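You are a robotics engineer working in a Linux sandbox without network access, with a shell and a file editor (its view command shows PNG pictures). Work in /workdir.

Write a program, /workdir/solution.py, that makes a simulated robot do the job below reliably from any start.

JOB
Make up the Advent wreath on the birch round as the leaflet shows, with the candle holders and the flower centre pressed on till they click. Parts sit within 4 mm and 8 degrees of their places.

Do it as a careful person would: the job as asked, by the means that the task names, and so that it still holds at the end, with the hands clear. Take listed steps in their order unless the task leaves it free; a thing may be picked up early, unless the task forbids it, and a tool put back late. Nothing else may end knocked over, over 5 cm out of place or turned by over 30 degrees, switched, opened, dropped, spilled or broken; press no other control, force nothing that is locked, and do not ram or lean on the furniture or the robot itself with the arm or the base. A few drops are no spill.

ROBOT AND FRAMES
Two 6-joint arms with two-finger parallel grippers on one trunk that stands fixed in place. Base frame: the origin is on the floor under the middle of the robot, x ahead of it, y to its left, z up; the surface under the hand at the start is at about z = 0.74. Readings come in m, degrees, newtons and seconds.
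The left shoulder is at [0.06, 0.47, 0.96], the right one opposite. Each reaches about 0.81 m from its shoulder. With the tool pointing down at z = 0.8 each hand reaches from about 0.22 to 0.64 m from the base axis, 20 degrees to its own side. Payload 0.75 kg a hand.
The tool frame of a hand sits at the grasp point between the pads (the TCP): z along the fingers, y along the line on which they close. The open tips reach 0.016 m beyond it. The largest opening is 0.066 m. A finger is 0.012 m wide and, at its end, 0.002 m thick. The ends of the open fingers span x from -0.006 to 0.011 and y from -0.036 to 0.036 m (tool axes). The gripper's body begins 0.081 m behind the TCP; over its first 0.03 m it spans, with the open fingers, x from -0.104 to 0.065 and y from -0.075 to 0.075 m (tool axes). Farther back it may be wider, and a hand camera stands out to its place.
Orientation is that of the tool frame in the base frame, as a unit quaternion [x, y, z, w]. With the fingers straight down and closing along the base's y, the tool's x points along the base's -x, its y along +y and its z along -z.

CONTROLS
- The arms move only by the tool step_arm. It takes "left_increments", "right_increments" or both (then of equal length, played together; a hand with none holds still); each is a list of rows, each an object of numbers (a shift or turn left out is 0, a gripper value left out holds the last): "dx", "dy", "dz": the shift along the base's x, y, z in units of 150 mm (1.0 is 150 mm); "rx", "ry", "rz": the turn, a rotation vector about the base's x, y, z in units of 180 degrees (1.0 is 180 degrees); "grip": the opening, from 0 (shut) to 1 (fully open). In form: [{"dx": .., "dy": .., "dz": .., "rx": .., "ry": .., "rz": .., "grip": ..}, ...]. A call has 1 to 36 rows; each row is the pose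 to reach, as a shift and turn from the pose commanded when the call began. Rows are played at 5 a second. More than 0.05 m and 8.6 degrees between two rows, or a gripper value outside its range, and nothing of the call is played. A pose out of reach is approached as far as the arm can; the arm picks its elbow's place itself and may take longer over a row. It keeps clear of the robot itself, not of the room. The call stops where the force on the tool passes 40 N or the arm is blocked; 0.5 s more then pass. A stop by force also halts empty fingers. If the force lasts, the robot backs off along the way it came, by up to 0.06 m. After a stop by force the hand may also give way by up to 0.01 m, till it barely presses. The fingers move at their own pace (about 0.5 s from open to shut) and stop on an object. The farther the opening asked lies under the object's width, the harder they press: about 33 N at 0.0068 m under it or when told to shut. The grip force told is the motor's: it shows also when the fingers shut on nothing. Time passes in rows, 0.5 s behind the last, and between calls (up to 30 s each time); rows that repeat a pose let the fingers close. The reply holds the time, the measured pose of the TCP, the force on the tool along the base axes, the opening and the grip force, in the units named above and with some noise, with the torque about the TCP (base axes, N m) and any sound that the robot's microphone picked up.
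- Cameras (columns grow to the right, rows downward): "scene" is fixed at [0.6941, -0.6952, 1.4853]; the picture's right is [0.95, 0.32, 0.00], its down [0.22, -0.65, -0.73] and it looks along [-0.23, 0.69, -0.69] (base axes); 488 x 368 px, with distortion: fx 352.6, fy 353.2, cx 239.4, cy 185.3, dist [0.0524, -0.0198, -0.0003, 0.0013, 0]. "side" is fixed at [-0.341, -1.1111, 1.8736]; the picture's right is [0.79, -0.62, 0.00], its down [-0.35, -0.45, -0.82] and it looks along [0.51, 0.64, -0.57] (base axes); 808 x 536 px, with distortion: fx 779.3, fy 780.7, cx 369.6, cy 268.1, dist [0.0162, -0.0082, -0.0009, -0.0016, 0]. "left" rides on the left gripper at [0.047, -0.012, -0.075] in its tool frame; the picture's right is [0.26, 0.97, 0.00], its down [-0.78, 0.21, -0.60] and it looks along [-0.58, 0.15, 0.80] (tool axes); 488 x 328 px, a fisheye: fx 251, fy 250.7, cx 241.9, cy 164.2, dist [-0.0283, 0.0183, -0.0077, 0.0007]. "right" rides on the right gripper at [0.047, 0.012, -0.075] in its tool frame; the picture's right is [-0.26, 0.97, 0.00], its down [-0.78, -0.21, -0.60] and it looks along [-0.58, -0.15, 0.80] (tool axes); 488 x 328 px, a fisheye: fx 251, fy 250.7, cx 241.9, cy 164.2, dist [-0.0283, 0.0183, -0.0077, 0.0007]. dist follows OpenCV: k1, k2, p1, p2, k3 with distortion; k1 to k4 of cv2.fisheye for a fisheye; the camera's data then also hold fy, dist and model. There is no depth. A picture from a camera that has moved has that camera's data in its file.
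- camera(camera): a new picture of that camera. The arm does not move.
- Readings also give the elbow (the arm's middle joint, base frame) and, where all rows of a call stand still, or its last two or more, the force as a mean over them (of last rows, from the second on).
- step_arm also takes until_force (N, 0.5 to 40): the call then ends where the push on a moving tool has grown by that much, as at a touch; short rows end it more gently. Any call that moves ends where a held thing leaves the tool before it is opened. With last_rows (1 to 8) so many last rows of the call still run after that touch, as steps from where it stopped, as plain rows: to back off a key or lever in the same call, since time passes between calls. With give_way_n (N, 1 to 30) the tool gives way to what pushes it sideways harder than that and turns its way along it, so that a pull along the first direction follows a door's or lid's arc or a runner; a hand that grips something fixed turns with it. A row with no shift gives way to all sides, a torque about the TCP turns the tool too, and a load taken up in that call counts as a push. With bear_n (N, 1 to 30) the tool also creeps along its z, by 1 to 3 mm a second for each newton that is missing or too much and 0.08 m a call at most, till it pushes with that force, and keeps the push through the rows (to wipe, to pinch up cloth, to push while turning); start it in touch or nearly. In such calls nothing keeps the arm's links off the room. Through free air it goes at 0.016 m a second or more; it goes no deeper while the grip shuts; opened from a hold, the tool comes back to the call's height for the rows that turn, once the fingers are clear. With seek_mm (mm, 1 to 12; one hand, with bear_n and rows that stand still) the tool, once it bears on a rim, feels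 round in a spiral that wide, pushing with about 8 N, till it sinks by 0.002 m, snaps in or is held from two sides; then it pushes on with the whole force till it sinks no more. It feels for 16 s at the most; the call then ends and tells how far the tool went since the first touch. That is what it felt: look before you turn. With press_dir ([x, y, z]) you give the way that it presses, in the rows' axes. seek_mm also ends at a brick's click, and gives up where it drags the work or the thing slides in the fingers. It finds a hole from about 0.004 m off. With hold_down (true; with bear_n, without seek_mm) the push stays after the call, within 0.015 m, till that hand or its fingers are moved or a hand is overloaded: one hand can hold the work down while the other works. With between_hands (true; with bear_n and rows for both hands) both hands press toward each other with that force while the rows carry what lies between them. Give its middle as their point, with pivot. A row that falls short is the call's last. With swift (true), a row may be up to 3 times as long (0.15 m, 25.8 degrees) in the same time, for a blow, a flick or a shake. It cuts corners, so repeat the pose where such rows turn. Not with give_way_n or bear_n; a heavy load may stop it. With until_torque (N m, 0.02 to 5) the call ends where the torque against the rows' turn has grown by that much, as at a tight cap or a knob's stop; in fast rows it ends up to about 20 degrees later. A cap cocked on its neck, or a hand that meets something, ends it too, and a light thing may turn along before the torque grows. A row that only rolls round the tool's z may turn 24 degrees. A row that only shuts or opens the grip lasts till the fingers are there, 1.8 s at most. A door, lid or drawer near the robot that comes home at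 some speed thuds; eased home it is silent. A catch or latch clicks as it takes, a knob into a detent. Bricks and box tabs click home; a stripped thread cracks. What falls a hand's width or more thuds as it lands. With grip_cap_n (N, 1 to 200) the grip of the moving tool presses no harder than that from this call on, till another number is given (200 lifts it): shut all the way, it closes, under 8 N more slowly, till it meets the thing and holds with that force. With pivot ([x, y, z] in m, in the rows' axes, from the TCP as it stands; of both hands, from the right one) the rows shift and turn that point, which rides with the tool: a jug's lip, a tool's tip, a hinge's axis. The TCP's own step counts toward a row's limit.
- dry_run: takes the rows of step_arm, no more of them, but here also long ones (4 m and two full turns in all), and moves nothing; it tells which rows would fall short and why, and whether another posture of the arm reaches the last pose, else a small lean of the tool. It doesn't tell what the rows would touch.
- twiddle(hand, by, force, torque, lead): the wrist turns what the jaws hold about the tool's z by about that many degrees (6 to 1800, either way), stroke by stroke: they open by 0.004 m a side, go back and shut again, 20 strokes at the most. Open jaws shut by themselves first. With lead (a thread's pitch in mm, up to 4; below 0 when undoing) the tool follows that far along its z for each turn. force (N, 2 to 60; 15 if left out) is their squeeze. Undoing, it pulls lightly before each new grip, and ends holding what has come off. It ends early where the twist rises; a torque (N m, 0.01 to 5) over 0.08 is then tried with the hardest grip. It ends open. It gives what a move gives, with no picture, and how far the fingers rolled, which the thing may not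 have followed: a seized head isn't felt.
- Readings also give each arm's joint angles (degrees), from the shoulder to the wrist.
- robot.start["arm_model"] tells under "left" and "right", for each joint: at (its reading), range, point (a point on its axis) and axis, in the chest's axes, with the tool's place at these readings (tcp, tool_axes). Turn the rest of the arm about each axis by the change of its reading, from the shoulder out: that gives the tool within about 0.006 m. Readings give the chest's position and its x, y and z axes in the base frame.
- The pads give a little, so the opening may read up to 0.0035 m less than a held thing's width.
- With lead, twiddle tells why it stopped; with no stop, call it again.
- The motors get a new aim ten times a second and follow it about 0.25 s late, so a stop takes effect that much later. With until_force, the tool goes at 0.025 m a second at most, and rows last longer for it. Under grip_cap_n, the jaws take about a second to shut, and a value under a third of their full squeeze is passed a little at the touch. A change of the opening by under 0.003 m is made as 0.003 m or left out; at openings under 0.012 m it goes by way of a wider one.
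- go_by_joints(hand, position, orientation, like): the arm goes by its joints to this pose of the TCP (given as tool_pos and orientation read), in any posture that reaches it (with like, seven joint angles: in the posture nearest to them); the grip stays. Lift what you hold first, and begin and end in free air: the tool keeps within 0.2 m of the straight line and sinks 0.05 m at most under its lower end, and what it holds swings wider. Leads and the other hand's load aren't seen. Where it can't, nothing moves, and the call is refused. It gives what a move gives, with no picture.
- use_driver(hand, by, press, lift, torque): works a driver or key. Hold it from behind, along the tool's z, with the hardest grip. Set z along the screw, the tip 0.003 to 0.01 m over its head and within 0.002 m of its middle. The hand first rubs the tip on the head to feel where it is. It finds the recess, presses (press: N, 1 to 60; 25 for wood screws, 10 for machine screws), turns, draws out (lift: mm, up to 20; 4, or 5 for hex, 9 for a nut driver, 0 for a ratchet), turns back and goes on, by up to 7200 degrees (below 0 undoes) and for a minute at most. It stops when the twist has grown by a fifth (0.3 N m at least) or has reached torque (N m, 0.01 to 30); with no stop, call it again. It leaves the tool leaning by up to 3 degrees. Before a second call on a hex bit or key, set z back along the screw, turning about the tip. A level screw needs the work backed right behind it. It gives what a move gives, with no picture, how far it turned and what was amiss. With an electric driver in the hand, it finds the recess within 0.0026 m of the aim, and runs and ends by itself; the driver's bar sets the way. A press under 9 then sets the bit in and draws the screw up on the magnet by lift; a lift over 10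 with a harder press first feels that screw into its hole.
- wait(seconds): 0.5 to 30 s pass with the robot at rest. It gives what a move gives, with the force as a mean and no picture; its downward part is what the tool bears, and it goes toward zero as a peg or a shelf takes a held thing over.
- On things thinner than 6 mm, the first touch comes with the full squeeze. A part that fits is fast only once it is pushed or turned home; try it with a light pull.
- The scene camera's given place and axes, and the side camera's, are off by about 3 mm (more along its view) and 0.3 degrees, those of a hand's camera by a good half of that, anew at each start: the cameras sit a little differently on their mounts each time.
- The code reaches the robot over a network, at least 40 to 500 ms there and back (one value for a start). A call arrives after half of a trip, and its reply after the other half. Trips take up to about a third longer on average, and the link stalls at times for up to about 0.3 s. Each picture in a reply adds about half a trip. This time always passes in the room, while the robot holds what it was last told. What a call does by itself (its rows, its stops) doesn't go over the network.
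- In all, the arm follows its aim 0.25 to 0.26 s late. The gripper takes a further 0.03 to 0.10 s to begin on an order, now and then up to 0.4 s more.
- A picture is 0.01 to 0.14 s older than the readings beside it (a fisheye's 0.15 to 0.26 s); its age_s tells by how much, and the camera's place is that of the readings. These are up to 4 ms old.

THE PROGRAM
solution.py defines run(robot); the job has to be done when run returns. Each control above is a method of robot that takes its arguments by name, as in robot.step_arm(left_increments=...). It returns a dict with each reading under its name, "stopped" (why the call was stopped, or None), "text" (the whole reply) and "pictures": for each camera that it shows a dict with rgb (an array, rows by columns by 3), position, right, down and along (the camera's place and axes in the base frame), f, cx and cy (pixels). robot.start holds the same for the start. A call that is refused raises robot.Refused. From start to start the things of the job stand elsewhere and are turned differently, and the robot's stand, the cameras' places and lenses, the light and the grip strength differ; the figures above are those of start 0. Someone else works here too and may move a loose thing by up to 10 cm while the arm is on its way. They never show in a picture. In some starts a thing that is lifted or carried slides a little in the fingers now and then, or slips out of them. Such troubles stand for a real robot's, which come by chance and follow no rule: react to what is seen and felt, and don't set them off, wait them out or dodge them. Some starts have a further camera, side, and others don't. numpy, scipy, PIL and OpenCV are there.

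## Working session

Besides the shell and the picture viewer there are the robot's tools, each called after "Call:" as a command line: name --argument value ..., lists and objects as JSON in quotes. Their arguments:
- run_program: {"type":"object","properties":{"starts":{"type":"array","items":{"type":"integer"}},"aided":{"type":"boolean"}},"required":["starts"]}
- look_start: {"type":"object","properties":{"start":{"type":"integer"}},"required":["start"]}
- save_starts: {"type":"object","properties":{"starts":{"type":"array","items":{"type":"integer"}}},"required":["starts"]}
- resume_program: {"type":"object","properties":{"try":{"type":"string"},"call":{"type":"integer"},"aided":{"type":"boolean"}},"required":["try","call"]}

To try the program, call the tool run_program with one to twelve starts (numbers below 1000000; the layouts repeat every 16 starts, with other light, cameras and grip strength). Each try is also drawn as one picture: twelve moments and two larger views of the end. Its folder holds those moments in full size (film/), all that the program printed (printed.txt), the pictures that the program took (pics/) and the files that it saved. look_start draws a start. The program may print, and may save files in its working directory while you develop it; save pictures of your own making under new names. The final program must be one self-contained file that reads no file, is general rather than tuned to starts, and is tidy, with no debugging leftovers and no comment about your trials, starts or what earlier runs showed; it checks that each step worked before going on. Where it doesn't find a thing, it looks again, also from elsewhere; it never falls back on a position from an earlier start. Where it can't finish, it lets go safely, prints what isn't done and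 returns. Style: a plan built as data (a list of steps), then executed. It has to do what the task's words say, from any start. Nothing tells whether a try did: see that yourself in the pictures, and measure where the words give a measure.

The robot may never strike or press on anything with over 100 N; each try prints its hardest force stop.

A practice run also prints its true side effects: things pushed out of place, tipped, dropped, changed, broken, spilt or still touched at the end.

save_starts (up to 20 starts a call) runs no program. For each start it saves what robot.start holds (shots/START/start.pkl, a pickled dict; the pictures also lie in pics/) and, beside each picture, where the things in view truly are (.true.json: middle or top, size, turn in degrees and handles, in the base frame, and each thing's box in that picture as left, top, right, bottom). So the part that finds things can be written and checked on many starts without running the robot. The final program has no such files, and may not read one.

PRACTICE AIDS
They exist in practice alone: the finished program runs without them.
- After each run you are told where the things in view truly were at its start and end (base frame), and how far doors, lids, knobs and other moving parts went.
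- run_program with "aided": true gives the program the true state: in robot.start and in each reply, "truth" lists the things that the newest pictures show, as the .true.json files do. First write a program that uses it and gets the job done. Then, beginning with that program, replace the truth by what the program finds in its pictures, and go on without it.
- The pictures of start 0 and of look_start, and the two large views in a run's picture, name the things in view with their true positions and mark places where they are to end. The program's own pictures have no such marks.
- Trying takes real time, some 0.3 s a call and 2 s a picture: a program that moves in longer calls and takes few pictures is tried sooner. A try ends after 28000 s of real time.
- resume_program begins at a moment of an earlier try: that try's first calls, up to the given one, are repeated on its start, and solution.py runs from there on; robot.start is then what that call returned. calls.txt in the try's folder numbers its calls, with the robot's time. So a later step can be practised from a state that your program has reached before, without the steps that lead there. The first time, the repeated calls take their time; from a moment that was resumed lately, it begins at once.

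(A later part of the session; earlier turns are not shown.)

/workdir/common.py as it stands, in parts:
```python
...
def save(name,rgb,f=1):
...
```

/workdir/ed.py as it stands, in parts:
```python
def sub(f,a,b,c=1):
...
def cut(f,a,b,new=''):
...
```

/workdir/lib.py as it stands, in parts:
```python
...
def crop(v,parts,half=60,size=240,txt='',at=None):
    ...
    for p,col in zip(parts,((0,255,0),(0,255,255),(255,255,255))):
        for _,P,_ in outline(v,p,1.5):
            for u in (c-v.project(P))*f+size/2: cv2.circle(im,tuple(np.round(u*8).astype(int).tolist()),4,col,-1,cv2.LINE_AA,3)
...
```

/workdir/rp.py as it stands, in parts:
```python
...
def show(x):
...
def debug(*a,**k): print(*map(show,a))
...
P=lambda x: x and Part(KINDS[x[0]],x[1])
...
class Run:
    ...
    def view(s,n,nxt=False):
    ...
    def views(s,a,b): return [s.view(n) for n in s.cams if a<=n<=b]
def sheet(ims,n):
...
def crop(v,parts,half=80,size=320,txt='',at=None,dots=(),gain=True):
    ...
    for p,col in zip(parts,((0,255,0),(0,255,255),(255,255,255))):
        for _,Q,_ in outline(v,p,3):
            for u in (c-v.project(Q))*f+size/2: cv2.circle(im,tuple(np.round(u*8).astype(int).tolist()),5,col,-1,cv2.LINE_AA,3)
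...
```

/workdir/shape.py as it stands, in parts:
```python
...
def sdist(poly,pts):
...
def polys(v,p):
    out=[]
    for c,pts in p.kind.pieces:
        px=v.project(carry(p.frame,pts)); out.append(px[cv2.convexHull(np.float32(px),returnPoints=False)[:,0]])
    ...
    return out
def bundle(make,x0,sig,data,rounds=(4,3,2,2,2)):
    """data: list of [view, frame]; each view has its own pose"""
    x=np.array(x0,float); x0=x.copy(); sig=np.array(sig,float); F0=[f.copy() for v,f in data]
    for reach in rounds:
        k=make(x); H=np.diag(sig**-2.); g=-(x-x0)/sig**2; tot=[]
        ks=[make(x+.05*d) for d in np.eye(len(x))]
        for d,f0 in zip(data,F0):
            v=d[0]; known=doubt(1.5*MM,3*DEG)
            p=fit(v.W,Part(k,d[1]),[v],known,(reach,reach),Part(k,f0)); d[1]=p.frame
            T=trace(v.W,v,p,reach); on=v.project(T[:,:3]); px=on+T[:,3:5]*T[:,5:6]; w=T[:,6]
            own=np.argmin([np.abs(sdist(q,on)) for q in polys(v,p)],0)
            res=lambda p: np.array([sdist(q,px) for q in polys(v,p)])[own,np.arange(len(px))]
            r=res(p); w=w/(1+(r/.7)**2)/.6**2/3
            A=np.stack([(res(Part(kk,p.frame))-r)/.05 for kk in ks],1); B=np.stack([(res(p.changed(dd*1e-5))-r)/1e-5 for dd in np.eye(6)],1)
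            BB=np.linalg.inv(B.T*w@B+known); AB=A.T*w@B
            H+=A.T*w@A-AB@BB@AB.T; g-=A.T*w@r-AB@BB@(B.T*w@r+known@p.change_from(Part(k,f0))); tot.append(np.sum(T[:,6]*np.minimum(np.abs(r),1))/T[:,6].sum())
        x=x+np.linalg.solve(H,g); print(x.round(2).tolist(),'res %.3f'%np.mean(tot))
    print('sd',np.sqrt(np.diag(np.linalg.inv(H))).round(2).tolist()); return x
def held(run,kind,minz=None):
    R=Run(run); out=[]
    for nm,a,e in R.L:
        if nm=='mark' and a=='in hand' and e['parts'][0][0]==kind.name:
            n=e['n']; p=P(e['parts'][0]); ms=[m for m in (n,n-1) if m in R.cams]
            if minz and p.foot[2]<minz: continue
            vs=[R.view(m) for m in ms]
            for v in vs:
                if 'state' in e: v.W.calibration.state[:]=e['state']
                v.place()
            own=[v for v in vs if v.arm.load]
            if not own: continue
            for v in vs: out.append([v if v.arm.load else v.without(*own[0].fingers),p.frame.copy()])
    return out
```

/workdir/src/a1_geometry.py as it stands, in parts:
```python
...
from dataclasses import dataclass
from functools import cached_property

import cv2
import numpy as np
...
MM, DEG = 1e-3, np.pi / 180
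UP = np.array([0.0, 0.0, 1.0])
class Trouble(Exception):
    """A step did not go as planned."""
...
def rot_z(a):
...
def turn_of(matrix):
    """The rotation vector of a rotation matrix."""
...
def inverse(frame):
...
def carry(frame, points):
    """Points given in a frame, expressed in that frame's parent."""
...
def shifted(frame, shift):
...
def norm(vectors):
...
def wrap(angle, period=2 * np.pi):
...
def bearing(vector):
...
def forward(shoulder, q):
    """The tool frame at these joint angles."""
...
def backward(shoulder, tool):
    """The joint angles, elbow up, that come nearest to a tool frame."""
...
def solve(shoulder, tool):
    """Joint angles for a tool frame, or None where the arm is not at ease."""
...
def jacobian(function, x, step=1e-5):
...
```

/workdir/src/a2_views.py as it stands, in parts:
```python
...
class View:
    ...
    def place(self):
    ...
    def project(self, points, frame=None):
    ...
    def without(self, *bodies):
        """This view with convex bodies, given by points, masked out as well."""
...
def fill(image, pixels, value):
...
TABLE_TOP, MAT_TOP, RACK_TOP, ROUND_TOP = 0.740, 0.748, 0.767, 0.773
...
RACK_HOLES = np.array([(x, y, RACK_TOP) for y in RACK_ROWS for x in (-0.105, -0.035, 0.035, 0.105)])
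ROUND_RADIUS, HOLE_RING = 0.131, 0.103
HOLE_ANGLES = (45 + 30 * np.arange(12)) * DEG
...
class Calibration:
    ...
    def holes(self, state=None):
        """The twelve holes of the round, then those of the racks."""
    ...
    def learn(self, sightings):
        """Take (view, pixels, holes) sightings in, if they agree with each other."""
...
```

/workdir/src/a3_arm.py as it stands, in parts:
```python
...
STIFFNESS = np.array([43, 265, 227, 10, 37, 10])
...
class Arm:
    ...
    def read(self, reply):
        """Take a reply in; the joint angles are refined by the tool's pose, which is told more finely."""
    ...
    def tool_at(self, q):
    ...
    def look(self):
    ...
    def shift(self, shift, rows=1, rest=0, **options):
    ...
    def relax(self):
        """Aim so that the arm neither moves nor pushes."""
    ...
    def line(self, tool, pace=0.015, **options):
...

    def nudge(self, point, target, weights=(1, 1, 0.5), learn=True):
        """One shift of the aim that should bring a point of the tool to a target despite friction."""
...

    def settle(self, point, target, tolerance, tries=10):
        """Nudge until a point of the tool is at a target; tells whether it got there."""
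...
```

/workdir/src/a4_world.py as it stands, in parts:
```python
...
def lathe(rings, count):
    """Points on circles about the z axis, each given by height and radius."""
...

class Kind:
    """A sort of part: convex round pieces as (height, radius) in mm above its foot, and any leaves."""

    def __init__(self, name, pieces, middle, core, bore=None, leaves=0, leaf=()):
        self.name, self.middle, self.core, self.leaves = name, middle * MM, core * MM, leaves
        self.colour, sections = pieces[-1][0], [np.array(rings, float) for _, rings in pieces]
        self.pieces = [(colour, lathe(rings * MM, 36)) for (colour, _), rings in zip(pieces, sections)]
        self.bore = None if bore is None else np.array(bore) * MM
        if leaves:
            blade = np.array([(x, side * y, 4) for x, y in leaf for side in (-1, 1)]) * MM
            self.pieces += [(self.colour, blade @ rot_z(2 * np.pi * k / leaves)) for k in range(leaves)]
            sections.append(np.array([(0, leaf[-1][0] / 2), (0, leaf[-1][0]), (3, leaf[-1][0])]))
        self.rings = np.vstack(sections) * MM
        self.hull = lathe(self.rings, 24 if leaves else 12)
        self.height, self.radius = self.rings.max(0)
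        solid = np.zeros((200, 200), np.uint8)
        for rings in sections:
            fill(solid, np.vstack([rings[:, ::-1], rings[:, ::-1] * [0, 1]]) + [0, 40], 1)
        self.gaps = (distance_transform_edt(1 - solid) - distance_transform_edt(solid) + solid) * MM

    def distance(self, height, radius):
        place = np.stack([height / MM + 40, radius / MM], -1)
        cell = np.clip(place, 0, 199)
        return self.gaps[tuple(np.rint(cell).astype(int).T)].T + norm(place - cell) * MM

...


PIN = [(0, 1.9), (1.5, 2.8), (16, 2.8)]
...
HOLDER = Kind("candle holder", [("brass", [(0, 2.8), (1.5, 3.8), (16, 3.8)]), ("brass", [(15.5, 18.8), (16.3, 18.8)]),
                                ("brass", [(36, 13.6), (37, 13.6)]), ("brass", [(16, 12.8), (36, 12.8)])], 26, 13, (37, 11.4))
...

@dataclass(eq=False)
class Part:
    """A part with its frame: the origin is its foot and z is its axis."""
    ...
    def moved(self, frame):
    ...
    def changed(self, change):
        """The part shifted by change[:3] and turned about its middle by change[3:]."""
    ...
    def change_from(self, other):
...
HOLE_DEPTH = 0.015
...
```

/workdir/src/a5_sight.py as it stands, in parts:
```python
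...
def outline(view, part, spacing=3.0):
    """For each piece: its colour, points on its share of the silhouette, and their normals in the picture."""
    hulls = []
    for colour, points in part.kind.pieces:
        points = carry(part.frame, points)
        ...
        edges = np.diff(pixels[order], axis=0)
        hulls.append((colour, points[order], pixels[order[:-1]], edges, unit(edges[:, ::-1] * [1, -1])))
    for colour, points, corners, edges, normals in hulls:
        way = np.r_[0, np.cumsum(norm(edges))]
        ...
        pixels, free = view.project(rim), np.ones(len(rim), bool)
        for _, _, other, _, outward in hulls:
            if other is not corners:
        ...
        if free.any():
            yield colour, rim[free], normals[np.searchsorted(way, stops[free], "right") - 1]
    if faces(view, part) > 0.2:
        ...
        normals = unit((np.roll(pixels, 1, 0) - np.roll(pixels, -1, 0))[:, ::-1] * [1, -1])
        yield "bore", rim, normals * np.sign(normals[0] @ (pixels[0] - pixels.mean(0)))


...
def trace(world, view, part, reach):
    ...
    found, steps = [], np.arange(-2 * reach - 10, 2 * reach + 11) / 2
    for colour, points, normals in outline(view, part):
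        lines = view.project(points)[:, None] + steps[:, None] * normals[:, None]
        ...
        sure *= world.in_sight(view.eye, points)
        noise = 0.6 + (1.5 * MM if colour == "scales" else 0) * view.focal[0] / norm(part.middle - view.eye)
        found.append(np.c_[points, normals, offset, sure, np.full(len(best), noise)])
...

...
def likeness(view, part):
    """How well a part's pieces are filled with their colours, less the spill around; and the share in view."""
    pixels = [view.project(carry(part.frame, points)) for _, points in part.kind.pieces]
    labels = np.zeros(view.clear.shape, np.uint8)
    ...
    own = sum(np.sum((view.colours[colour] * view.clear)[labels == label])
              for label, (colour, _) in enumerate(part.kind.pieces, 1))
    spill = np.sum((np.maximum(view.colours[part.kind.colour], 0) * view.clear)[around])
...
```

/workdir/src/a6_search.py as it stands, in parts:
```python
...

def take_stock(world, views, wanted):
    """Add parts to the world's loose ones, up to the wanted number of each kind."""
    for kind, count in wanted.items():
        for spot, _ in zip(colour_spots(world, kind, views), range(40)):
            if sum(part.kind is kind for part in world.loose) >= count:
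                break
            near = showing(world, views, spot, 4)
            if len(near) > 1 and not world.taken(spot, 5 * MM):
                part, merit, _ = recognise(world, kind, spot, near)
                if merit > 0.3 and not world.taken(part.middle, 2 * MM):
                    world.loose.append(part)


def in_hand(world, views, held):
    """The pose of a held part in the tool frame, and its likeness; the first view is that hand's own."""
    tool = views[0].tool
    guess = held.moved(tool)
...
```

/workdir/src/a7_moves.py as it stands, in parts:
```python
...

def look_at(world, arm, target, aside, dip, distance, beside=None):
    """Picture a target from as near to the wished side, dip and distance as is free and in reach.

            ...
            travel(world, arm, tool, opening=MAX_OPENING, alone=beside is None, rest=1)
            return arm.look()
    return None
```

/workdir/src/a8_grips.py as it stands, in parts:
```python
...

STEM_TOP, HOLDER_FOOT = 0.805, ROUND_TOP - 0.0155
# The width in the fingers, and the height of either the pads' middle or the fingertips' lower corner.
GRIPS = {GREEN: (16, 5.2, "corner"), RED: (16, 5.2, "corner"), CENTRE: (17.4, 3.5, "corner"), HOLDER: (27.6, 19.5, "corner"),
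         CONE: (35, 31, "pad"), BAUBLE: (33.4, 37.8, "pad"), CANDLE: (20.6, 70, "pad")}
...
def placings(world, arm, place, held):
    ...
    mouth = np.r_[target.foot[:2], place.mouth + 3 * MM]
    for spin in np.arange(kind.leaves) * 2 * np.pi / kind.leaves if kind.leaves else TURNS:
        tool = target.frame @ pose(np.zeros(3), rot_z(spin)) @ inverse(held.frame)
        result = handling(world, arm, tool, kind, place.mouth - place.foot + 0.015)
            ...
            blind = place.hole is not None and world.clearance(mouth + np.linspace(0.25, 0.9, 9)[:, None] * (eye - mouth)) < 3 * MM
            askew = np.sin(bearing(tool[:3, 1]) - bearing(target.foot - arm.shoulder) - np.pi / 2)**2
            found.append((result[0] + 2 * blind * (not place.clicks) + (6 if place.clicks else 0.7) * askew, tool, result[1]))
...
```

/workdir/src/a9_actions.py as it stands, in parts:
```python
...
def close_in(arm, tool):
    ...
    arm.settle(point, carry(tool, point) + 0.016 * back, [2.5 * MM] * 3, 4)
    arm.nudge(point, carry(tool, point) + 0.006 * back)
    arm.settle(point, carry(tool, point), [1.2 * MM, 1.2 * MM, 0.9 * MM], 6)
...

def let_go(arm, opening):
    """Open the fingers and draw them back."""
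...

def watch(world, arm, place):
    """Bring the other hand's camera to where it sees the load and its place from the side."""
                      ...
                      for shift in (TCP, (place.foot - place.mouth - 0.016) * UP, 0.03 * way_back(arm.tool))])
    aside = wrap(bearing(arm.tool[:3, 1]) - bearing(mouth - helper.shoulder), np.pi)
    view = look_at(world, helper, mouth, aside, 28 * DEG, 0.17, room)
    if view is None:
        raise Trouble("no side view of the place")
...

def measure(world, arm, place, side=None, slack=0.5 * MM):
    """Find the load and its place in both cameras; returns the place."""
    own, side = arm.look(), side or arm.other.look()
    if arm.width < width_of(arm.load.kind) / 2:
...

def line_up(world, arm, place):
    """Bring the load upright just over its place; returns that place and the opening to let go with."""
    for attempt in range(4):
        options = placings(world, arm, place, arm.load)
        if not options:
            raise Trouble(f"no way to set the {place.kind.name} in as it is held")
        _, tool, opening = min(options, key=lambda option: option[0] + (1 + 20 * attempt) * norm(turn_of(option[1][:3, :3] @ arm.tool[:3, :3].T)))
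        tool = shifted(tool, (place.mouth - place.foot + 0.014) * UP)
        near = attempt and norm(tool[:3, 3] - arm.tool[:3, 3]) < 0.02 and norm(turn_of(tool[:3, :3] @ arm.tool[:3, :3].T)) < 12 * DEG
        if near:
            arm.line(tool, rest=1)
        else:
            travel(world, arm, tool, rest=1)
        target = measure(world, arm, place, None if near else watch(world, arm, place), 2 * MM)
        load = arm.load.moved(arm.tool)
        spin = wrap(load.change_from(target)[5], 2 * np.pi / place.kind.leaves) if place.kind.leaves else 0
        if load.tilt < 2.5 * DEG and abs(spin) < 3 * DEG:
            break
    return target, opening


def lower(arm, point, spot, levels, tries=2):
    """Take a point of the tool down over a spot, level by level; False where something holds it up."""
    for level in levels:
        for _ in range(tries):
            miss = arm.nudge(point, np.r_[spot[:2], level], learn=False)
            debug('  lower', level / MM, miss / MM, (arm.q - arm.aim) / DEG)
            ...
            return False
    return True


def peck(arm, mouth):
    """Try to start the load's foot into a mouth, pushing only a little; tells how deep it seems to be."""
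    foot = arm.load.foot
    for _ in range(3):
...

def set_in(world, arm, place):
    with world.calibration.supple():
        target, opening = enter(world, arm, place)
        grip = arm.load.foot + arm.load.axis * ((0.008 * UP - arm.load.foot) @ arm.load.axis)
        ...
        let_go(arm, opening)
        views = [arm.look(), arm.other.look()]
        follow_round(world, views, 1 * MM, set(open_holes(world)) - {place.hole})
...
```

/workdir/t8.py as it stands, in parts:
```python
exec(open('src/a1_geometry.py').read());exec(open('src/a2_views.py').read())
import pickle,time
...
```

View /workdir/v/a.png

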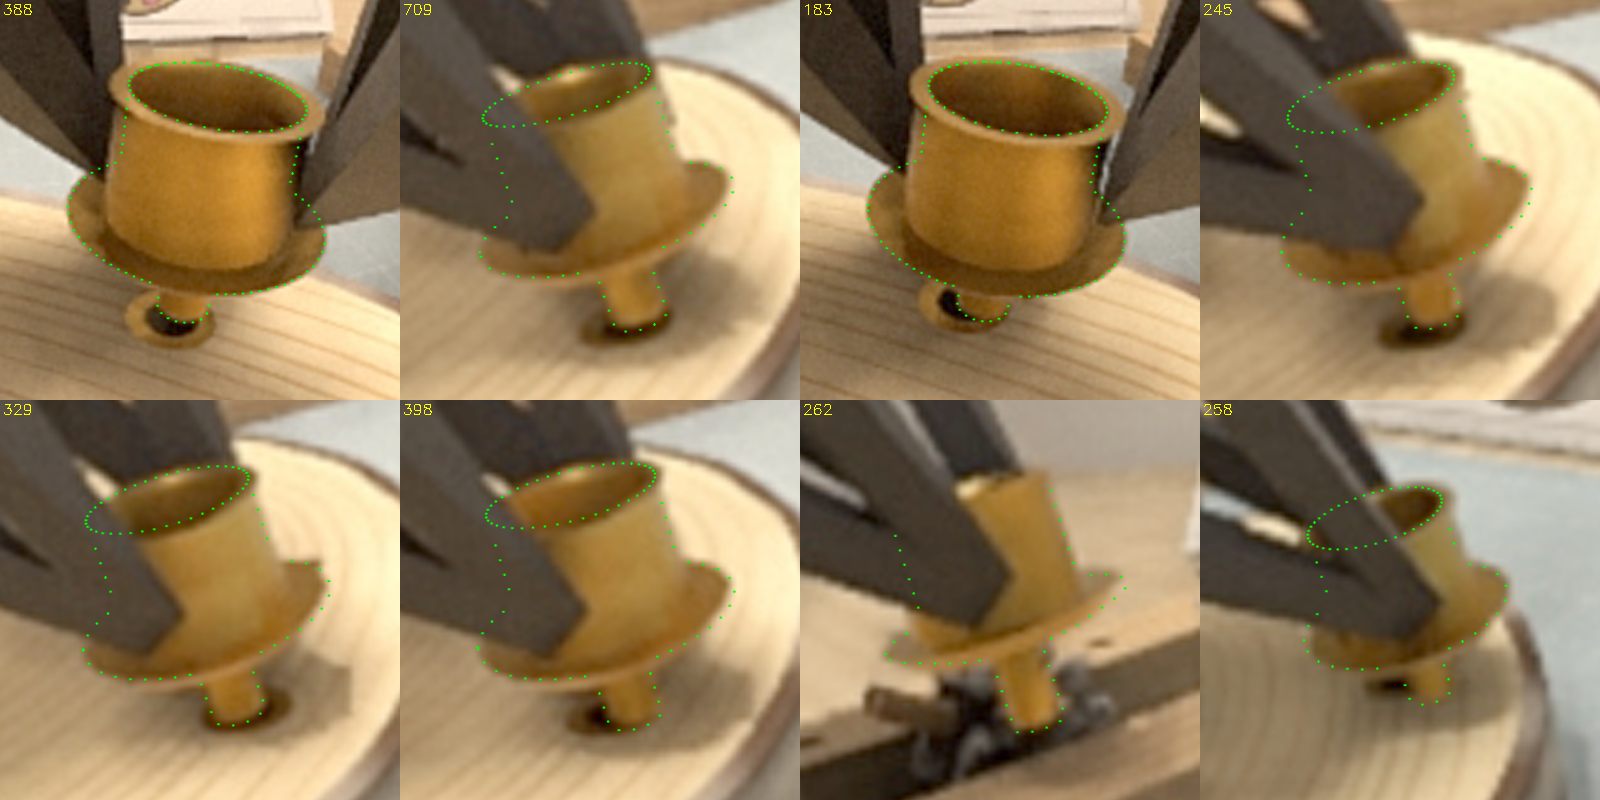

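```bash
cd /workdir; python - <<'E'
s=open('shape.py').read()
a=s.index('def bundle'); 
s=s[:a]+'''def bundle(make,x0,sig,data,rounds=(4,3,2,2,2)):
    """data: list of [views, frame]"""
    x=np.array(x0,float); x0=x.copy(); sig=np.array(sig,float); F0=[f.copy() for v,f in data]
    for reach in rounds:
        k=make(x); H=np.diag(sig**-2.); g=-(x-x0)/sig**2; tot=[]
        ks=[make(x+.05*d) for d in np.eye(len(x))]
        for d,f0 in zip(data,F0):
            vs=d[0]; known=doubt(2.5*MM,5*DEG)
            p=fit(vs[0].W,Part(k,d[1]),vs,known,(reach,reach),Part(k,f0)); d[1]=p.frame
            Z=[]
            for v in vs:
                T=trace(v.W,v,p,reach); on=v.project(T[:,:3]); px=on+T[:,3:5]*T[:,5:6]
                Z.append((v,px,np.argmin([np.abs(sdist(q,on)) for q in polys(v,p)],0),T[:,6],T[:,7]))
            res=lambda p: np.concatenate([np.array([sdist(q,px) for q in polys(v,p)])[own,np.arange(len(px))] for v,px,own,_,_ in Z])
            su=np.concatenate([z[3] for z in Z]); no=np.concatenate([z[4] for z in Z])
            r=res(p); w=su/(1+(r/no/1.2)**2)/no**2/3
            A=np.stack([(res(Part(kk,p.frame))-r)/.05 for kk in ks],1); B=np.stack([(res(p.changed(dd*1e-5))-r)/1e-5 for dd in np.eye(6)],1)
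            BB=np.linalg.inv(B.T*w@B+known); AB=A.T*w@B
            H+=A.T*w@A-AB@BB@AB.T; g-=A.T*w@r-AB@BB@(B.T*w@r+known@p.change_from(Part(k,f0))); tot.append(np.sum(su*np.minimum(np.abs(r),1))/su.sum())
        x=x+np.linalg.solve(H,g); print(x.round(2).tolist(),'res %.3f'%np.mean(tot))
    print('sd',np.sqrt(np.diag(np.linalg.inv(H))).round(2).tolist()); return x
def held(run,kind,minz=None):
    R=Run(run); out=[]
    for nm,a,e in R.L:
        if nm=='mark' and a=='in hand' and e['parts'][0][0]==kind.name and 'state' in e:
            n=e['n']; p=P(e['parts'][0]); ms=[m for m in (n,n-1) if m in R.cams]
            if minz and p.foot[2]<minz: continue
            vs=sorted((R.view(m) for m in ms),key=lambda v:v.arm.load is None)
            for v in vs: v.W.calibration.state[:]=e['state']; v.place()
            if len(vs)==2 and vs[0].arm.load: out.append([[vs[0],vs[1].without(*vs[0].fingers)],p.frame.copy()])
    return out
def pic(k,D,n=4,h=(70,40),z=.02):
    S=D[::max(1,len(D)//n)][:n]
    save('a',sheet([crop(vs[i],[Part(k,f)],h[i],400,at=carry(f,[0,0,z])) for i in (0,1) for vs,f in S],len(S)))
'''
open('shape.py','w').write(s)
E
cat > t57.py <<'E'
from shape import *
D=held('013_start14',HOLDER,.7735)+held('013_start13',HOLDER,.7735)
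print(len(D))
def make(x):
    foot,rp,hf,rf,rc,rl,hl,rb,hb=x
    return Kind("candle holder", [("brass", [(foot, rp), (16, rp)]), ("brass", [(14.2,12),(hf, rf), (hf+.5, rf)]),
                                ("brass", [(hl-1, rl), (hl, rl)]), ("brass", [(16, rc), (35, rc)])], 26, 13, (hb, rb))
x=bundle(make,[0,3.9,17,18.8,12.2,13.6,37,11.9,37],[1,.5,1,.5,1,.03,.1,1,.1],D,(5,4,3,2,2,2))
pic(make(x),D)
E
time python t57.py
```

```text
0
[0.0, 3.9, 17.0, 18.8, 12.2, 13.6, 37.0, 11.9, 37.0] res nan
[0.0, 3.9, 17.0, 18.8, 12.2, 13.6, 37.0, 11.9, 37.0] res nan
[0.0, 3.9, 17.0, 18.8, 12.2, 13.6, 37.0, 11.9, 37.0] res nan
[0.0, 3.9, 17.0, 18.8, 12.2, 13.6, 37.0, 11.9, 37.0] res nan
[0.0, 3.9, 17.0, 18.8, 12.2, 13.6, 37.0, 11.9, 37.0] res nan
[0.0, 3.9, 17.0, 18.8, 12.2, 13.6, 37.0, 11.9, 37.0] res nan
sd [1.0, 0.5, 1.0, 0.5, 1.0, 0.03, 0.1, 1.0, 0.1]
numpy/_core/fromnumeric.py:3860: RuntimeWarning: Mean of empty slice.
  return _methods._mean(a, axis=axis, dtype=dtype,
numpy/_core/_methods.py:144: RuntimeWarning: invalid value encountered in scalar divide
  ret = ret.dtype.type(ret / rcount)
Traceback (most recent call last):
  File "/workdir/t57.py", line 9, in <module>
    pic(make(x),D)
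    ~~~^^^^^^^^^^^
  File "/workdir/shape.py", line 46, in pic
    save('a',sheet([crop(vs[i],[Part(k,f)],h[i],400,at=carry(f,[0,0,z])) for i in (0,1) for vs,f in S],len(S)))
             ~~~~~^^^^^^^^^^^^^^^^^^^^^^^^^^^^^^^^^^^^^^^^^^^^^^^^^^^^^^^^^^^^^^^^^^^^^^^^^^^^^^^^^^^^^^^^^^^^
  File "/workdir/rp.py", line 32, in sheet
    while len(ims)%n: ims.append(np.zeros_like(ims[0]))
          ~~~~~~~~^~
ZeroDivisionError: integer modulo by zero

real	0m1.242s
user	0m1.106s
sys	0m0.169s
```

View /workdir/v/a.png

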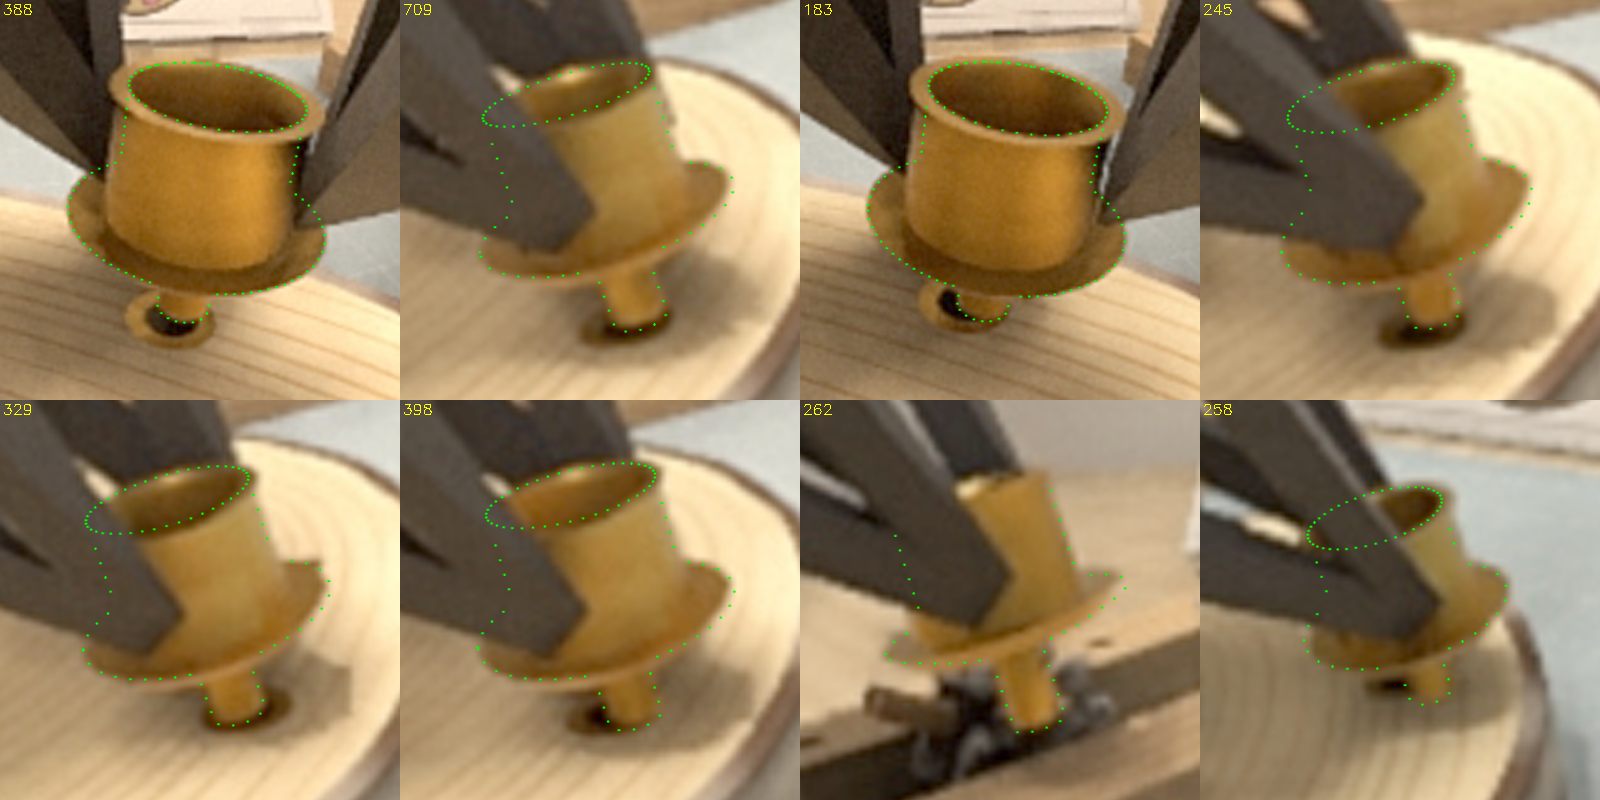

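```bash
cd /workdir; cat > /tmp/p.py <<'E'
import sys; sys.path.insert(0,'/workdir')
from ed import *
# --- kinds with roughness
cut('src/a4_world.py','class Kind:','    def distance(self, height','''class Kind:
    """A sort of part: convex round pieces, and any leaves.

    A piece has a colour, the mm by which its outline may stray, and rings of (height, radius) in mm above the foot.
    """

    def __init__(self, name, pieces, middle, core, bore=None, leaves=0, leaf=()):
        self.name, self.middle, self.core, self.leaves = name, middle * MM, core * MM, leaves
        self.colour, sections = pieces[-1][0], [np.array(rings, float) for _, _, rings in pieces]
        self.pieces = [(colour, rough * MM, lathe(np.array(rings) * MM, 36)) for colour, rough, rings in pieces]
        self.bore = None if bore is None else np.array(bore) * MM
        if leaves:
            blade = np.array([(x, side * y, 4) for x, y in leaf for side in (-1, 1)]) * MM
            self.pieces += [(self.colour, 2 * MM, blade @ rot_z(2 * np.pi * k / leaves)) for k in range(leaves)]
            sections.append(np.array([(0, leaf[-1][0] / 2), (0, leaf[-1][0]), (3, leaf[-1][0])]))
        self.rings = np.vstack(sections) * MM
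        self.hull = lathe(self.rings, 24 if leaves else 12)
        self.height, self.radius = self.rings.max(0)
        solid = np.zeros((200, 200), np.uint8)
        for rings in sections:
            fill(solid, np.vstack([rings[:, ::-1], rings[:, ::-1] * [0, 1]]) + [0, 40], 1)
        self.gaps = (distance_transform_edt(1 - solid) - distance_transform_edt(solid) + solid) * MM

''')
cut('src/a4_world.py','PIN = [','@dataclass(eq','''PIN = ("pin", 0, [(0, 2.6), (0.5, 2.8), (16, 2.8)])
BALL = [(37.8 - 16.7 * np.cos(a), 16.7 * np.sin(a)) for a in np.linspace(0, np.pi, 19)]
GREEN = Kind("green leaf whorl", [("green", 0.5, [(0, 8), (12, 8)])], 4, 34, (12, 3), 6,
             [(0, 0), (20, 15), (31, 17.4), (41, 15.5), (51, 10.5), (58, 5.7), (64, 0)])
RED = Kind("red petal whorl", [("red", 0.5, [(0, 8), (12, 8)])], 4, 30, (12, 3), 7,
           [(0, 0), (17, 13.5), (27, 14.7), (35, 12.5), (42, 8.8), (47, 4.9), (52, 0)])
CENTRE = Kind("flower centre", [("brass", 0.1, [(0, 8.7), (12.5, 8.7), (14.2, 7.8), (16.6, 4.5)])], 8, 8, (0, 3.3))
HOLDER = Kind("candle holder", [("brass", 0, [(0, 3.9), (16, 3.9)]), ("brass", 0.3, [(14.2, 12), (17, 18.7), (17.5, 18.7)]),
                                ("brass", 0.8, [(36, 13.6), (37, 13.6)]), ("brass", 0.3, [(16, 12.2), (35, 12.2)])], 26, 13, (37, 11.8))
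CONE = Kind("pine cone pick", [PIN, ("scales", 1.5, [(15, 9), (19, 15), (26, 17.5), (35, 17.5), (45, 12.5), (54, 5)])], 33, 16)
BAUBLE = Kind("bauble pick", [PIN, ("brass", 0.2, [(15.3, 5.8), (23, 5.8)]), ("pink", 0.2, BALL)], 37.8, 17)
CANDLE = Kind("red candle", [("red", 0.1, [(0, 9.5), (1, 10.3), (86, 10.3), (96, 3)])], 48, 10)
ROUND = Kind("birch round", [("wood", 2, [(0, 133), (25, 133)]), ("green", 0, [(25, 3), (58, 3)])], 25, 133)


''')
f='src/a5_sight.py'
sub(f,'For each piece: its colour, points','For each piece: its colour and roughness, points')
sub(f,'for colour, points in part.kind.pieces:','for colour, rough, points in part.kind.pieces:')
sub(f,'hulls.append((colour, points','hulls.append((colour, rough, points')
sub(f,'for colour, points, corners, edges, normals in hulls','for colour, rough, points, corners, edges, normals in hulls')
sub(f,'for _, _, other, _, outward in hulls','for *_, other, _, outward in hulls')
sub(f,'yield colour, rim[free]','yield colour, rough, rim[free]')
sub(f,'yield "bore", rim,','yield "bore", 0.03 * part.kind.bore[1], rim,')
sub(f,'for colour, points, normals in outline','for colour, rough, points, normals in outline')
sub(f,'noise = 0.6 + (1.5 * MM if colour == "scales" else 0) * view','noise = 0.45 + rough * view')
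sub(f,'for _, points in part.kind.pieces]','for *_, points in part.kind.pieces]')
sub(f,'for label, (colour, _) in','for label, (colour, *_) in')
sub('rp.py','for _,Q,_ in outline','for _,_,Q,_ in outline')
sub('lib.py','for _,P,_ in outline','for _,_,P,_ in outline')
sub('shape.py','for c,pts in p.kind.pieces','for c,_,pts in p.kind.pieces')
# --- stock
cut('src/a6_search.py','def take_stock','def in_hand','''def take_stock(world, views, wanted):
    """Add parts to the world's loose ones, up to the wanted number of each kind."""
    for kind, count in wanted.items():
        rest = [view.without(*(part.points for part in world.parts if part.kind.colour == kind.colour)) for view in views]
        slots = list(world.calibration.holes()[CANDLE_SLOTS] + (kind.middle - HOLE_DEPTH) * UP) if kind is CANDLE else []
        for spot, _ in zip(chain(slots, colour_spots(world, kind, rest)), range(40)):
            if sum(part.kind is kind for part in world.loose) >= count:
                break
            near = showing(world, rest, spot, 4)
            if len(near) > 1 and not world.taken(spot, 5 * MM):
                part, merit, _ = recognise(world, kind, spot, near)
                if merit > 0.3 and not world.taken(part.middle, 2 * MM):
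                    world.loose.append(part)


''')
sub('src/a1_geometry.py','from functools import cached_property\n','from functools import cached_property\nfrom itertools import chain\n')
sub('src/a2_views.py','ROUND_RADIUS, HOLE_RING = 0.131, 0.103','CANDLE_SLOTS = range(24, 28)\nHOLE_RING = 0.103')
# --- nudge with a load
cut('src/a3_arm.py','    def nudge(','    def settle(','''    def nudge(self, point, target, weights=(1, 1, 0.5), push=0.0, more=0.0):
        """One shift of the aim that should bring a point of the tool to a target despite friction.

        The point is taken to bear down with push newtons now, and is to bear down with more besides.
        """
        origin, before = forward(self.shoulder, self.aim), self.q
        aiming = jacobian(lambda shift: backward(self.shoulder, shifted(origin, shift)), np.zeros(3))
        moving = jacobian(lambda q: carry(self.tool_at(q), point), before)
        wanted, lag, yielding = target - carry(self.tool, point), before - self.aim, moving[2] / STIFFNESS
        if push or more:
            lag = np.clip(lag - push * yielding, *self.play.ends.mean(1)) - more * yielding
        best, slip = wanted, self.random.normal(size=(16, 6)) * 0.05 * DEG
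        for spread in (12 * MM, 5 * MM, 2 * MM, 0.7 * MM):
            shifts = np.vstack([best, best + self.random.normal(size=(1000, 3)) * spread])
            moves = self.play.moves(lag - shifts @ aiming.T, 16)
            misses = ((moves + slip * np.tanh(moves / (0.1 * DEG))) @ moving.T - wanted) * weights
            best = shifts[np.argmin(np.mean(np.sum(misses**2, -1), 1) + 0.001 * np.sum(shifts**2, -1))]
        expected = moving @ self.play.moves(lag - aiming @ best).mean(0)
        debug('nudge', best / MM, 'want', wanted / MM, 'exp', expected / MM, (self.play.moves(lag - aiming @ best).mean(0) / DEG).round(2).tolist())
        self.shift(best, rows=int(norm(best) / 0.008) + 1, rest=1)
        debug('   got', moving @ (self.q - before) / MM, ((self.q - before) / DEG).round(2).tolist())
        return (moving @ (self.q - before) - expected)[2] / (moving[2] @ yielding)

    def offset(self, point, target):
        return carry(self.tool, point) - target

''')
cut('src/a3_arm.py','    def settle(',None,'''    def steer(self, point, target, weights=(1, 1, 0.5)):
        """A nudge in free air, which also teaches where the joints' dead bands end."""
        before = self.q
        self.nudge(point, target, weights)
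        self.play.learn(before - self.aim, self.q - before)
        return self.offset(point, target)

    def settle(self, point, target, tolerance, tries=10):
        """Steer until a point of the tool is at a target; tells whether it got there."""
        tolerance = np.asarray(tolerance)
        miss = self.offset(point, target)
        for _ in range(tries):
            if norm(miss / tolerance) < 1:
                break
            miss = self.steer(point, target, tolerance.min() / tolerance)
        return norm(miss / tolerance) < 1

    def sink(self, point, target, force, push=0.0, step=3 * MM):
        """Take a point of the tool straight down to a target, till a click or till it bears down with a force; tells the push."""
        more = 0.0
        for _ in range(25):
            height = self.offset(point, target)[2]
            if height < 0.5 * MM or push > force:
                break
            level = height if more else max(height - step, -1 * MM)
            held_up = self.nudge(point, target + level * UP, (1, 1, 0.7), push, more)
            push = max(push + more + held_up, 0.0)
            stuck = height - self.offset(point, target)[2] < (0.5 if more else 0.3) * step
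            more = (1 + 0.2 * push) if stuck and push > 0.5 else 0.0
            debug('  sink', self.offset(point, target) / MM, push, self.force, (self.q - self.aim) / DEG)
            if "snap" in self.reply["text"]:
                break
        return push
''')
f='src/a9_actions.py'
sub(f,'arm.nudge(point, carry(tool, point) + 0.006 * back)','arm.steer(point, carry(tool, point) + 0.006 * back)')
cut(f,'    aside = wrap(bearing(arm.tool[:3, 1])','    if view is None','''    facing = bearing(np.cross(arm.tool[:3, 1], UP))
    aside = min((wrap(facing + side * 120 * DEG - bearing(mouth - helper.shoulder)) for side in (-1, 1)), key=abs)
    view = look_at(world, helper, mouth, aside, (40 if place.kind.leaves else 26) * DEG, 0.17, room)
''')
cut(f,'def lower(','def set_in','''def hover(arm, spot):
    """Come down to just over a spot in steps that take out the load's sideways error."""
    foot = arm.load.foot
    for _ in range(20):
        miss = arm.offset(foot, spot)
        aside, height = norm(miss[:2]), miss[2]
        debug('hover', miss / MM)
        if aside < 0.45 * MM and height < 3.5 * MM:
            return True
        if height < 0.8 * MM:
            arm.nudge(foot, spot + 7 * MM * UP)
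        else:
            level = max(0.6 * height, 2 * MM) if aside < 0.3 * height else max(height - 0.5 * MM, 2.5 * MM)
            arm.steer(foot, spot + level * UP, (1, 1, 0.6 if aside < 0.3 * height else 0.25))
    return False


def pivot_of(load):
    """The point on a load's axis that lies between the pads."""
    height = (0.008 * UP - load.foot) @ load.axis
    return load.foot + load.axis * (load.kind.height if load.kind is HOLDER else height)


def enter(world, arm, place):
    """Start the load into its place; returns that place, the opening to let go with and the push."""
    for attempt in range(8):
        target, opening = line_up(world, arm, place)
        mouth = np.r_[target.foot[:2], place.mouth]
        hover(arm, mouth)
        push = arm.sink(arm.load.foot, mouth - 4 * MM * UP, 3)
        if arm.offset(arm.load.foot, mouth)[2] < -2.5 * MM:
            return target, opening, push
        debug('blocked')
        arm.nudge(arm.load.foot, mouth + 10 * MM * UP)
    raise Trouble(f"the {place.kind.name} won't go in")


''')
cut(f,'        target, opening = enter(','        let_go(arm, opening)','''        target, opening, push = enter(world, arm, place)
        measure(world, arm, place)
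        pivot = pivot_of(arm.load)
        seat = target.foot + norm(pivot - arm.load.foot) * UP
        arm.sink(pivot, seat - (3 * MM if place.clicks else 0) * UP, 28 if place.clicks else 4, push)
        measure(world, arm, place)
        arm.relax()
''')
sub('src/a8_grips.py','STEM_TOP, HOLDER_FOOT = 0.805, ROUND_TOP - 0.0155','STEM_TOP, HOLDER_FOOT = 0.806, ROUND_TOP - 0.014')
sub('src/a8_grips.py','HOLDER: (27.6, 19.5, "corner")','HOLDER: (27.6, 20.5, "corner")')
sub('src/a8_grips.py','''    for spin in np.arange(kind.leaves) * 2 * np.pi / kind.leaves if kind.leaves else TURNS:
''','''    square = bearing(target.foot - arm.shoulder) + np.pi / 2 - bearing((target.frame @ inverse(held.frame))[:3, 1])
    for spin in np.arange(kind.leaves) * 2 * np.pi / kind.leaves if kind.leaves else square + TURNS:
''')
sub('src/a8_grips.py','askew = np.sin(bearing(tool[:3, 1]) - bearing(target.foot - arm.shoulder) - np.pi / 2)**2','askew = np.sin(spin - square)**2')
E
python /tmp/p.py; cat > src/e9.py <<'E'
_enter=enter
def enter(world, arm, place):
    rng=np.random.default_rng(int(REC.t*10))
    for k in range(7 if place.hole in (None,9,3,10,8,0) else 0):
        target, opening = line_up(world, arm, place)
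        mouth = np.r_[target.foot[:2], place.mouth]
        off=np.r_[rng.uniform(-1.8,1.8,2),0]*MM
        hover(arm, mouth+off); h=arm.offset(arm.load.foot, mouth)
        push=arm.sink(arm.load.foot, mouth+off - 4.5 * MM * UP, 3)
        debug('PECK',place.kind.name,h/MM,arm.offset(arm.load.foot, mouth)/MM,push)
        measure(world,arm,place)
        arm.nudge(arm.load.foot, carry(arm.tool,arm.load.foot) + 6 * MM * UP, (1,1,.7), push, -push)
        arm.nudge(arm.load.foot, mouth + 10 * MM * UP)
    return _enter(world,arm,place)
PLAN=PLAN[:3]+[(*PLAN[6][:2],PLAN[6][2],PLAN[6][5]),PLAN[3],PLAN[5],(*PLAN[8][:2],PLAN[8][2]),(*PLAN[7][:2],PLAN[7][2])]
E
sed -n '/^def line_up/,/^def hover/p' src/a9_actions.py >/dev/null
python - <<'E'
import sys; sys.path.insert(0,'/workdir')
from ed import *
f='src/a9_actions.py'
cut(f,'def line_up','def hover','''def line_up(world, arm, place):
    """Bring the load upright just over its place; returns that place and the opening to let go with."""
    for attempt in range(4):
        options = placings(world, arm, place, arm.load)
        if not options:
            raise Trouble(f"no way to set the {place.kind.name} in as it is held")
        target = place.part.moved(world.wreath)
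        near = norm(arm.offset(arm.load.foot, np.r_[target.foot[:2], place.mouth])) < 0.035
        _, tool, opening = min(options, key=lambda option: option[0] + (1 + 20 * near) * norm(turn_of(option[1][:3, :3] @ arm.tool[:3, :3].T)))
        tool = shifted(tool, (place.mouth - place.foot + 0.012) * UP)
        twist = norm(turn_of(tool[:3, :3] @ arm.tool[:3, :3].T))
        if not near or twist > 15 * DEG:
            travel(world, arm, tool, rest=1)
            side = watch(world, arm, place)
        elif twist > 2.5 * DEG:
            arm.line(tool, rest=1)
        arm.settle(arm.load.foot, carry(tool, arm.load.foot), [3 * MM] * 3, 3)
        target = measure(world, arm, place, 2 * MM)
        load = arm.load.moved(arm.tool)
        spin = wrap(load.change_from(target)[5], 2 * np.pi / place.kind.leaves) if place.kind.leaves else 0
        if load.tilt < 3 * DEG and abs(spin) < 3 * DEG:
            break
    return target, opening


''')
sub(f,'            side = watch(world, arm, place)','            watch(world, arm, place)')
sub(f,'def measure(world, arm, place, side=None, slack=0.5 * MM):','def measure(world, arm, place, slack=0.5 * MM):')
sub(f,'arm.look(), side or arm.other.look()','arm.look(), arm.other.look()')
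cut(f,'    view = look_at(world, helper','def measure','''    if not face(world, helper, mouth, aside, (40 if place.kind.leaves else 26) * DEG, 0.17, room):
        raise Trouble("no side view of the place")


''')
f='src/a7_moves.py'
sub(f,'def look_at(world, arm, target, aside, dip, distance, beside=None):\n    """Picture a target from','def face(world, arm, target, aside, dip, distance, beside=None):\n    """Turn a camera on a target from')
sub(f,'''            return arm.look()
    return None''','''            return True
    return False


def look_at(world, arm, target, aside, dip, distance):
    return arm.look() if face(world, arm, target, aside, dip, distance) else None''')
E
./build.sh dev e9; cat > t58.py <<'E'
from rp import *
for run in ('013_start13','013_start14'):
    R=Run(run); n=[m for k,m,p in R.marks if k=='stock'][0]; n0=[m for k,m,p in R.marks if k=='calibrated'][0]
    V=R.views(n0+1,n); W=R.view(min(m for m in R.cams if m>n)).W; W.loose=[]
    for v in V: v.arm.errors=W.calibration.state[W.calibration.slots[v.arm.side]]; v.place()
    import time; t=time.process_time(); take_stock(W,V,STOCK); print(time.process_time()-t)
    for p in W.loose: print(show(p))
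E
python t58.py
```

```text
1746 solution.py
29.285845028
<green leaf whorl foot [ 692.5 -278.7  750.9] tilt 0 az 45>
<red petal whorl foot [ 477.7 -265.1  751.6] tilt 1 az 22>
<red candle foot [ 457.2 -159.9  754.9] tilt 0 az -74>
<red candle foot [ 527.3 -159.3  754.4] tilt 1 az -70>
<red candle foot [ 598.1 -159.4  752.9] tilt 1 az -86>
<red candle foot [ 668.3 -159.6  754. ] tilt 1 az -135>
<bauble pick foot [604.7 425.7 748. ] tilt 1 az 137>
<bauble pick foot [524.8 400.1 747.2] tilt 1 az -112>
<bauble pick foot [449.4 407.9 747.9] tilt 1 az -97>
<bauble pick foot [681.  407.1 747. ] tilt 1 az -162>
<pine cone pick foot [511.8 332.2 750.2] tilt 20 az -106>
<pine cone pick foot [598.2 290.6 749.9] tilt 0 az -95>
<pine cone pick foot [366.8 299.9 737.8] tilt 3 az -37>
<pine cone pick foot [666.2 289.4 751.1] tilt 0 az 175>
<candle holder foot [597.5 220.1 751.7] tilt 1 az -45>
<candle holder foot [485.8 237.6 749.1] tilt 49 az 90>
<candle holder foot [665.6 220.4 751.1] tilt 5 az -15>
<candle holder foot [384.5 207.8 738.6] tilt 3 az -63>
<flower centre foot [ 561.7 -388.5  749.6] tilt 0 az -35>
34.575555464000004
<green leaf whorl foot [ 659.8 -336.3  746.4] tilt 0 az 16>
<red petal whorl foot [ 487.4 -320.5  748.3] tilt 1 az 41>
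<red candle foot [ 457.  -161.1  751.8] tilt 0 az 4>
<red candle foot [ 528.6 -160.4  753.5] tilt 2 az -145>
<red candle foot [ 595.7 -161.5  752.7] tilt 1 az -53>
<red candle foot [ 669.  -160.1  749.6] tilt 1 az -151>
<bauble pick foot [606.3 330.1 747.4] tilt 1 az -135>
<bauble pick foot [401.9 428.7 739.9] tilt 12 az 110>
<bauble pick foot [566.7 423.4 747.2] tilt 1 az -130>
<bauble pick foot [376.  287.  740.1] tilt 2 az 116>
<pine cone pick foot [530.8 261.  749.3] tilt 11 az -109>
<pine cone pick foot [695.2 427.9 746.8] tilt 1 az 168>
<pine cone pick foot [459.2 290.6 746.9] tilt 0 az 1>
<pine cone pick foot [719.6 312.1 746.1] tilt 4 az 145>
<candle holder foot [597.8 219.2 752. ] tilt 1 az -41>
<candle holder foot [389.9 165.4 739.4] tilt 2 az 144>
<candle holder foot [666.8 219.3 751.5] tilt 4 az -30>
<flower centre foot [ 710.2 -227.5  746.6] tilt 0 az -100>
```

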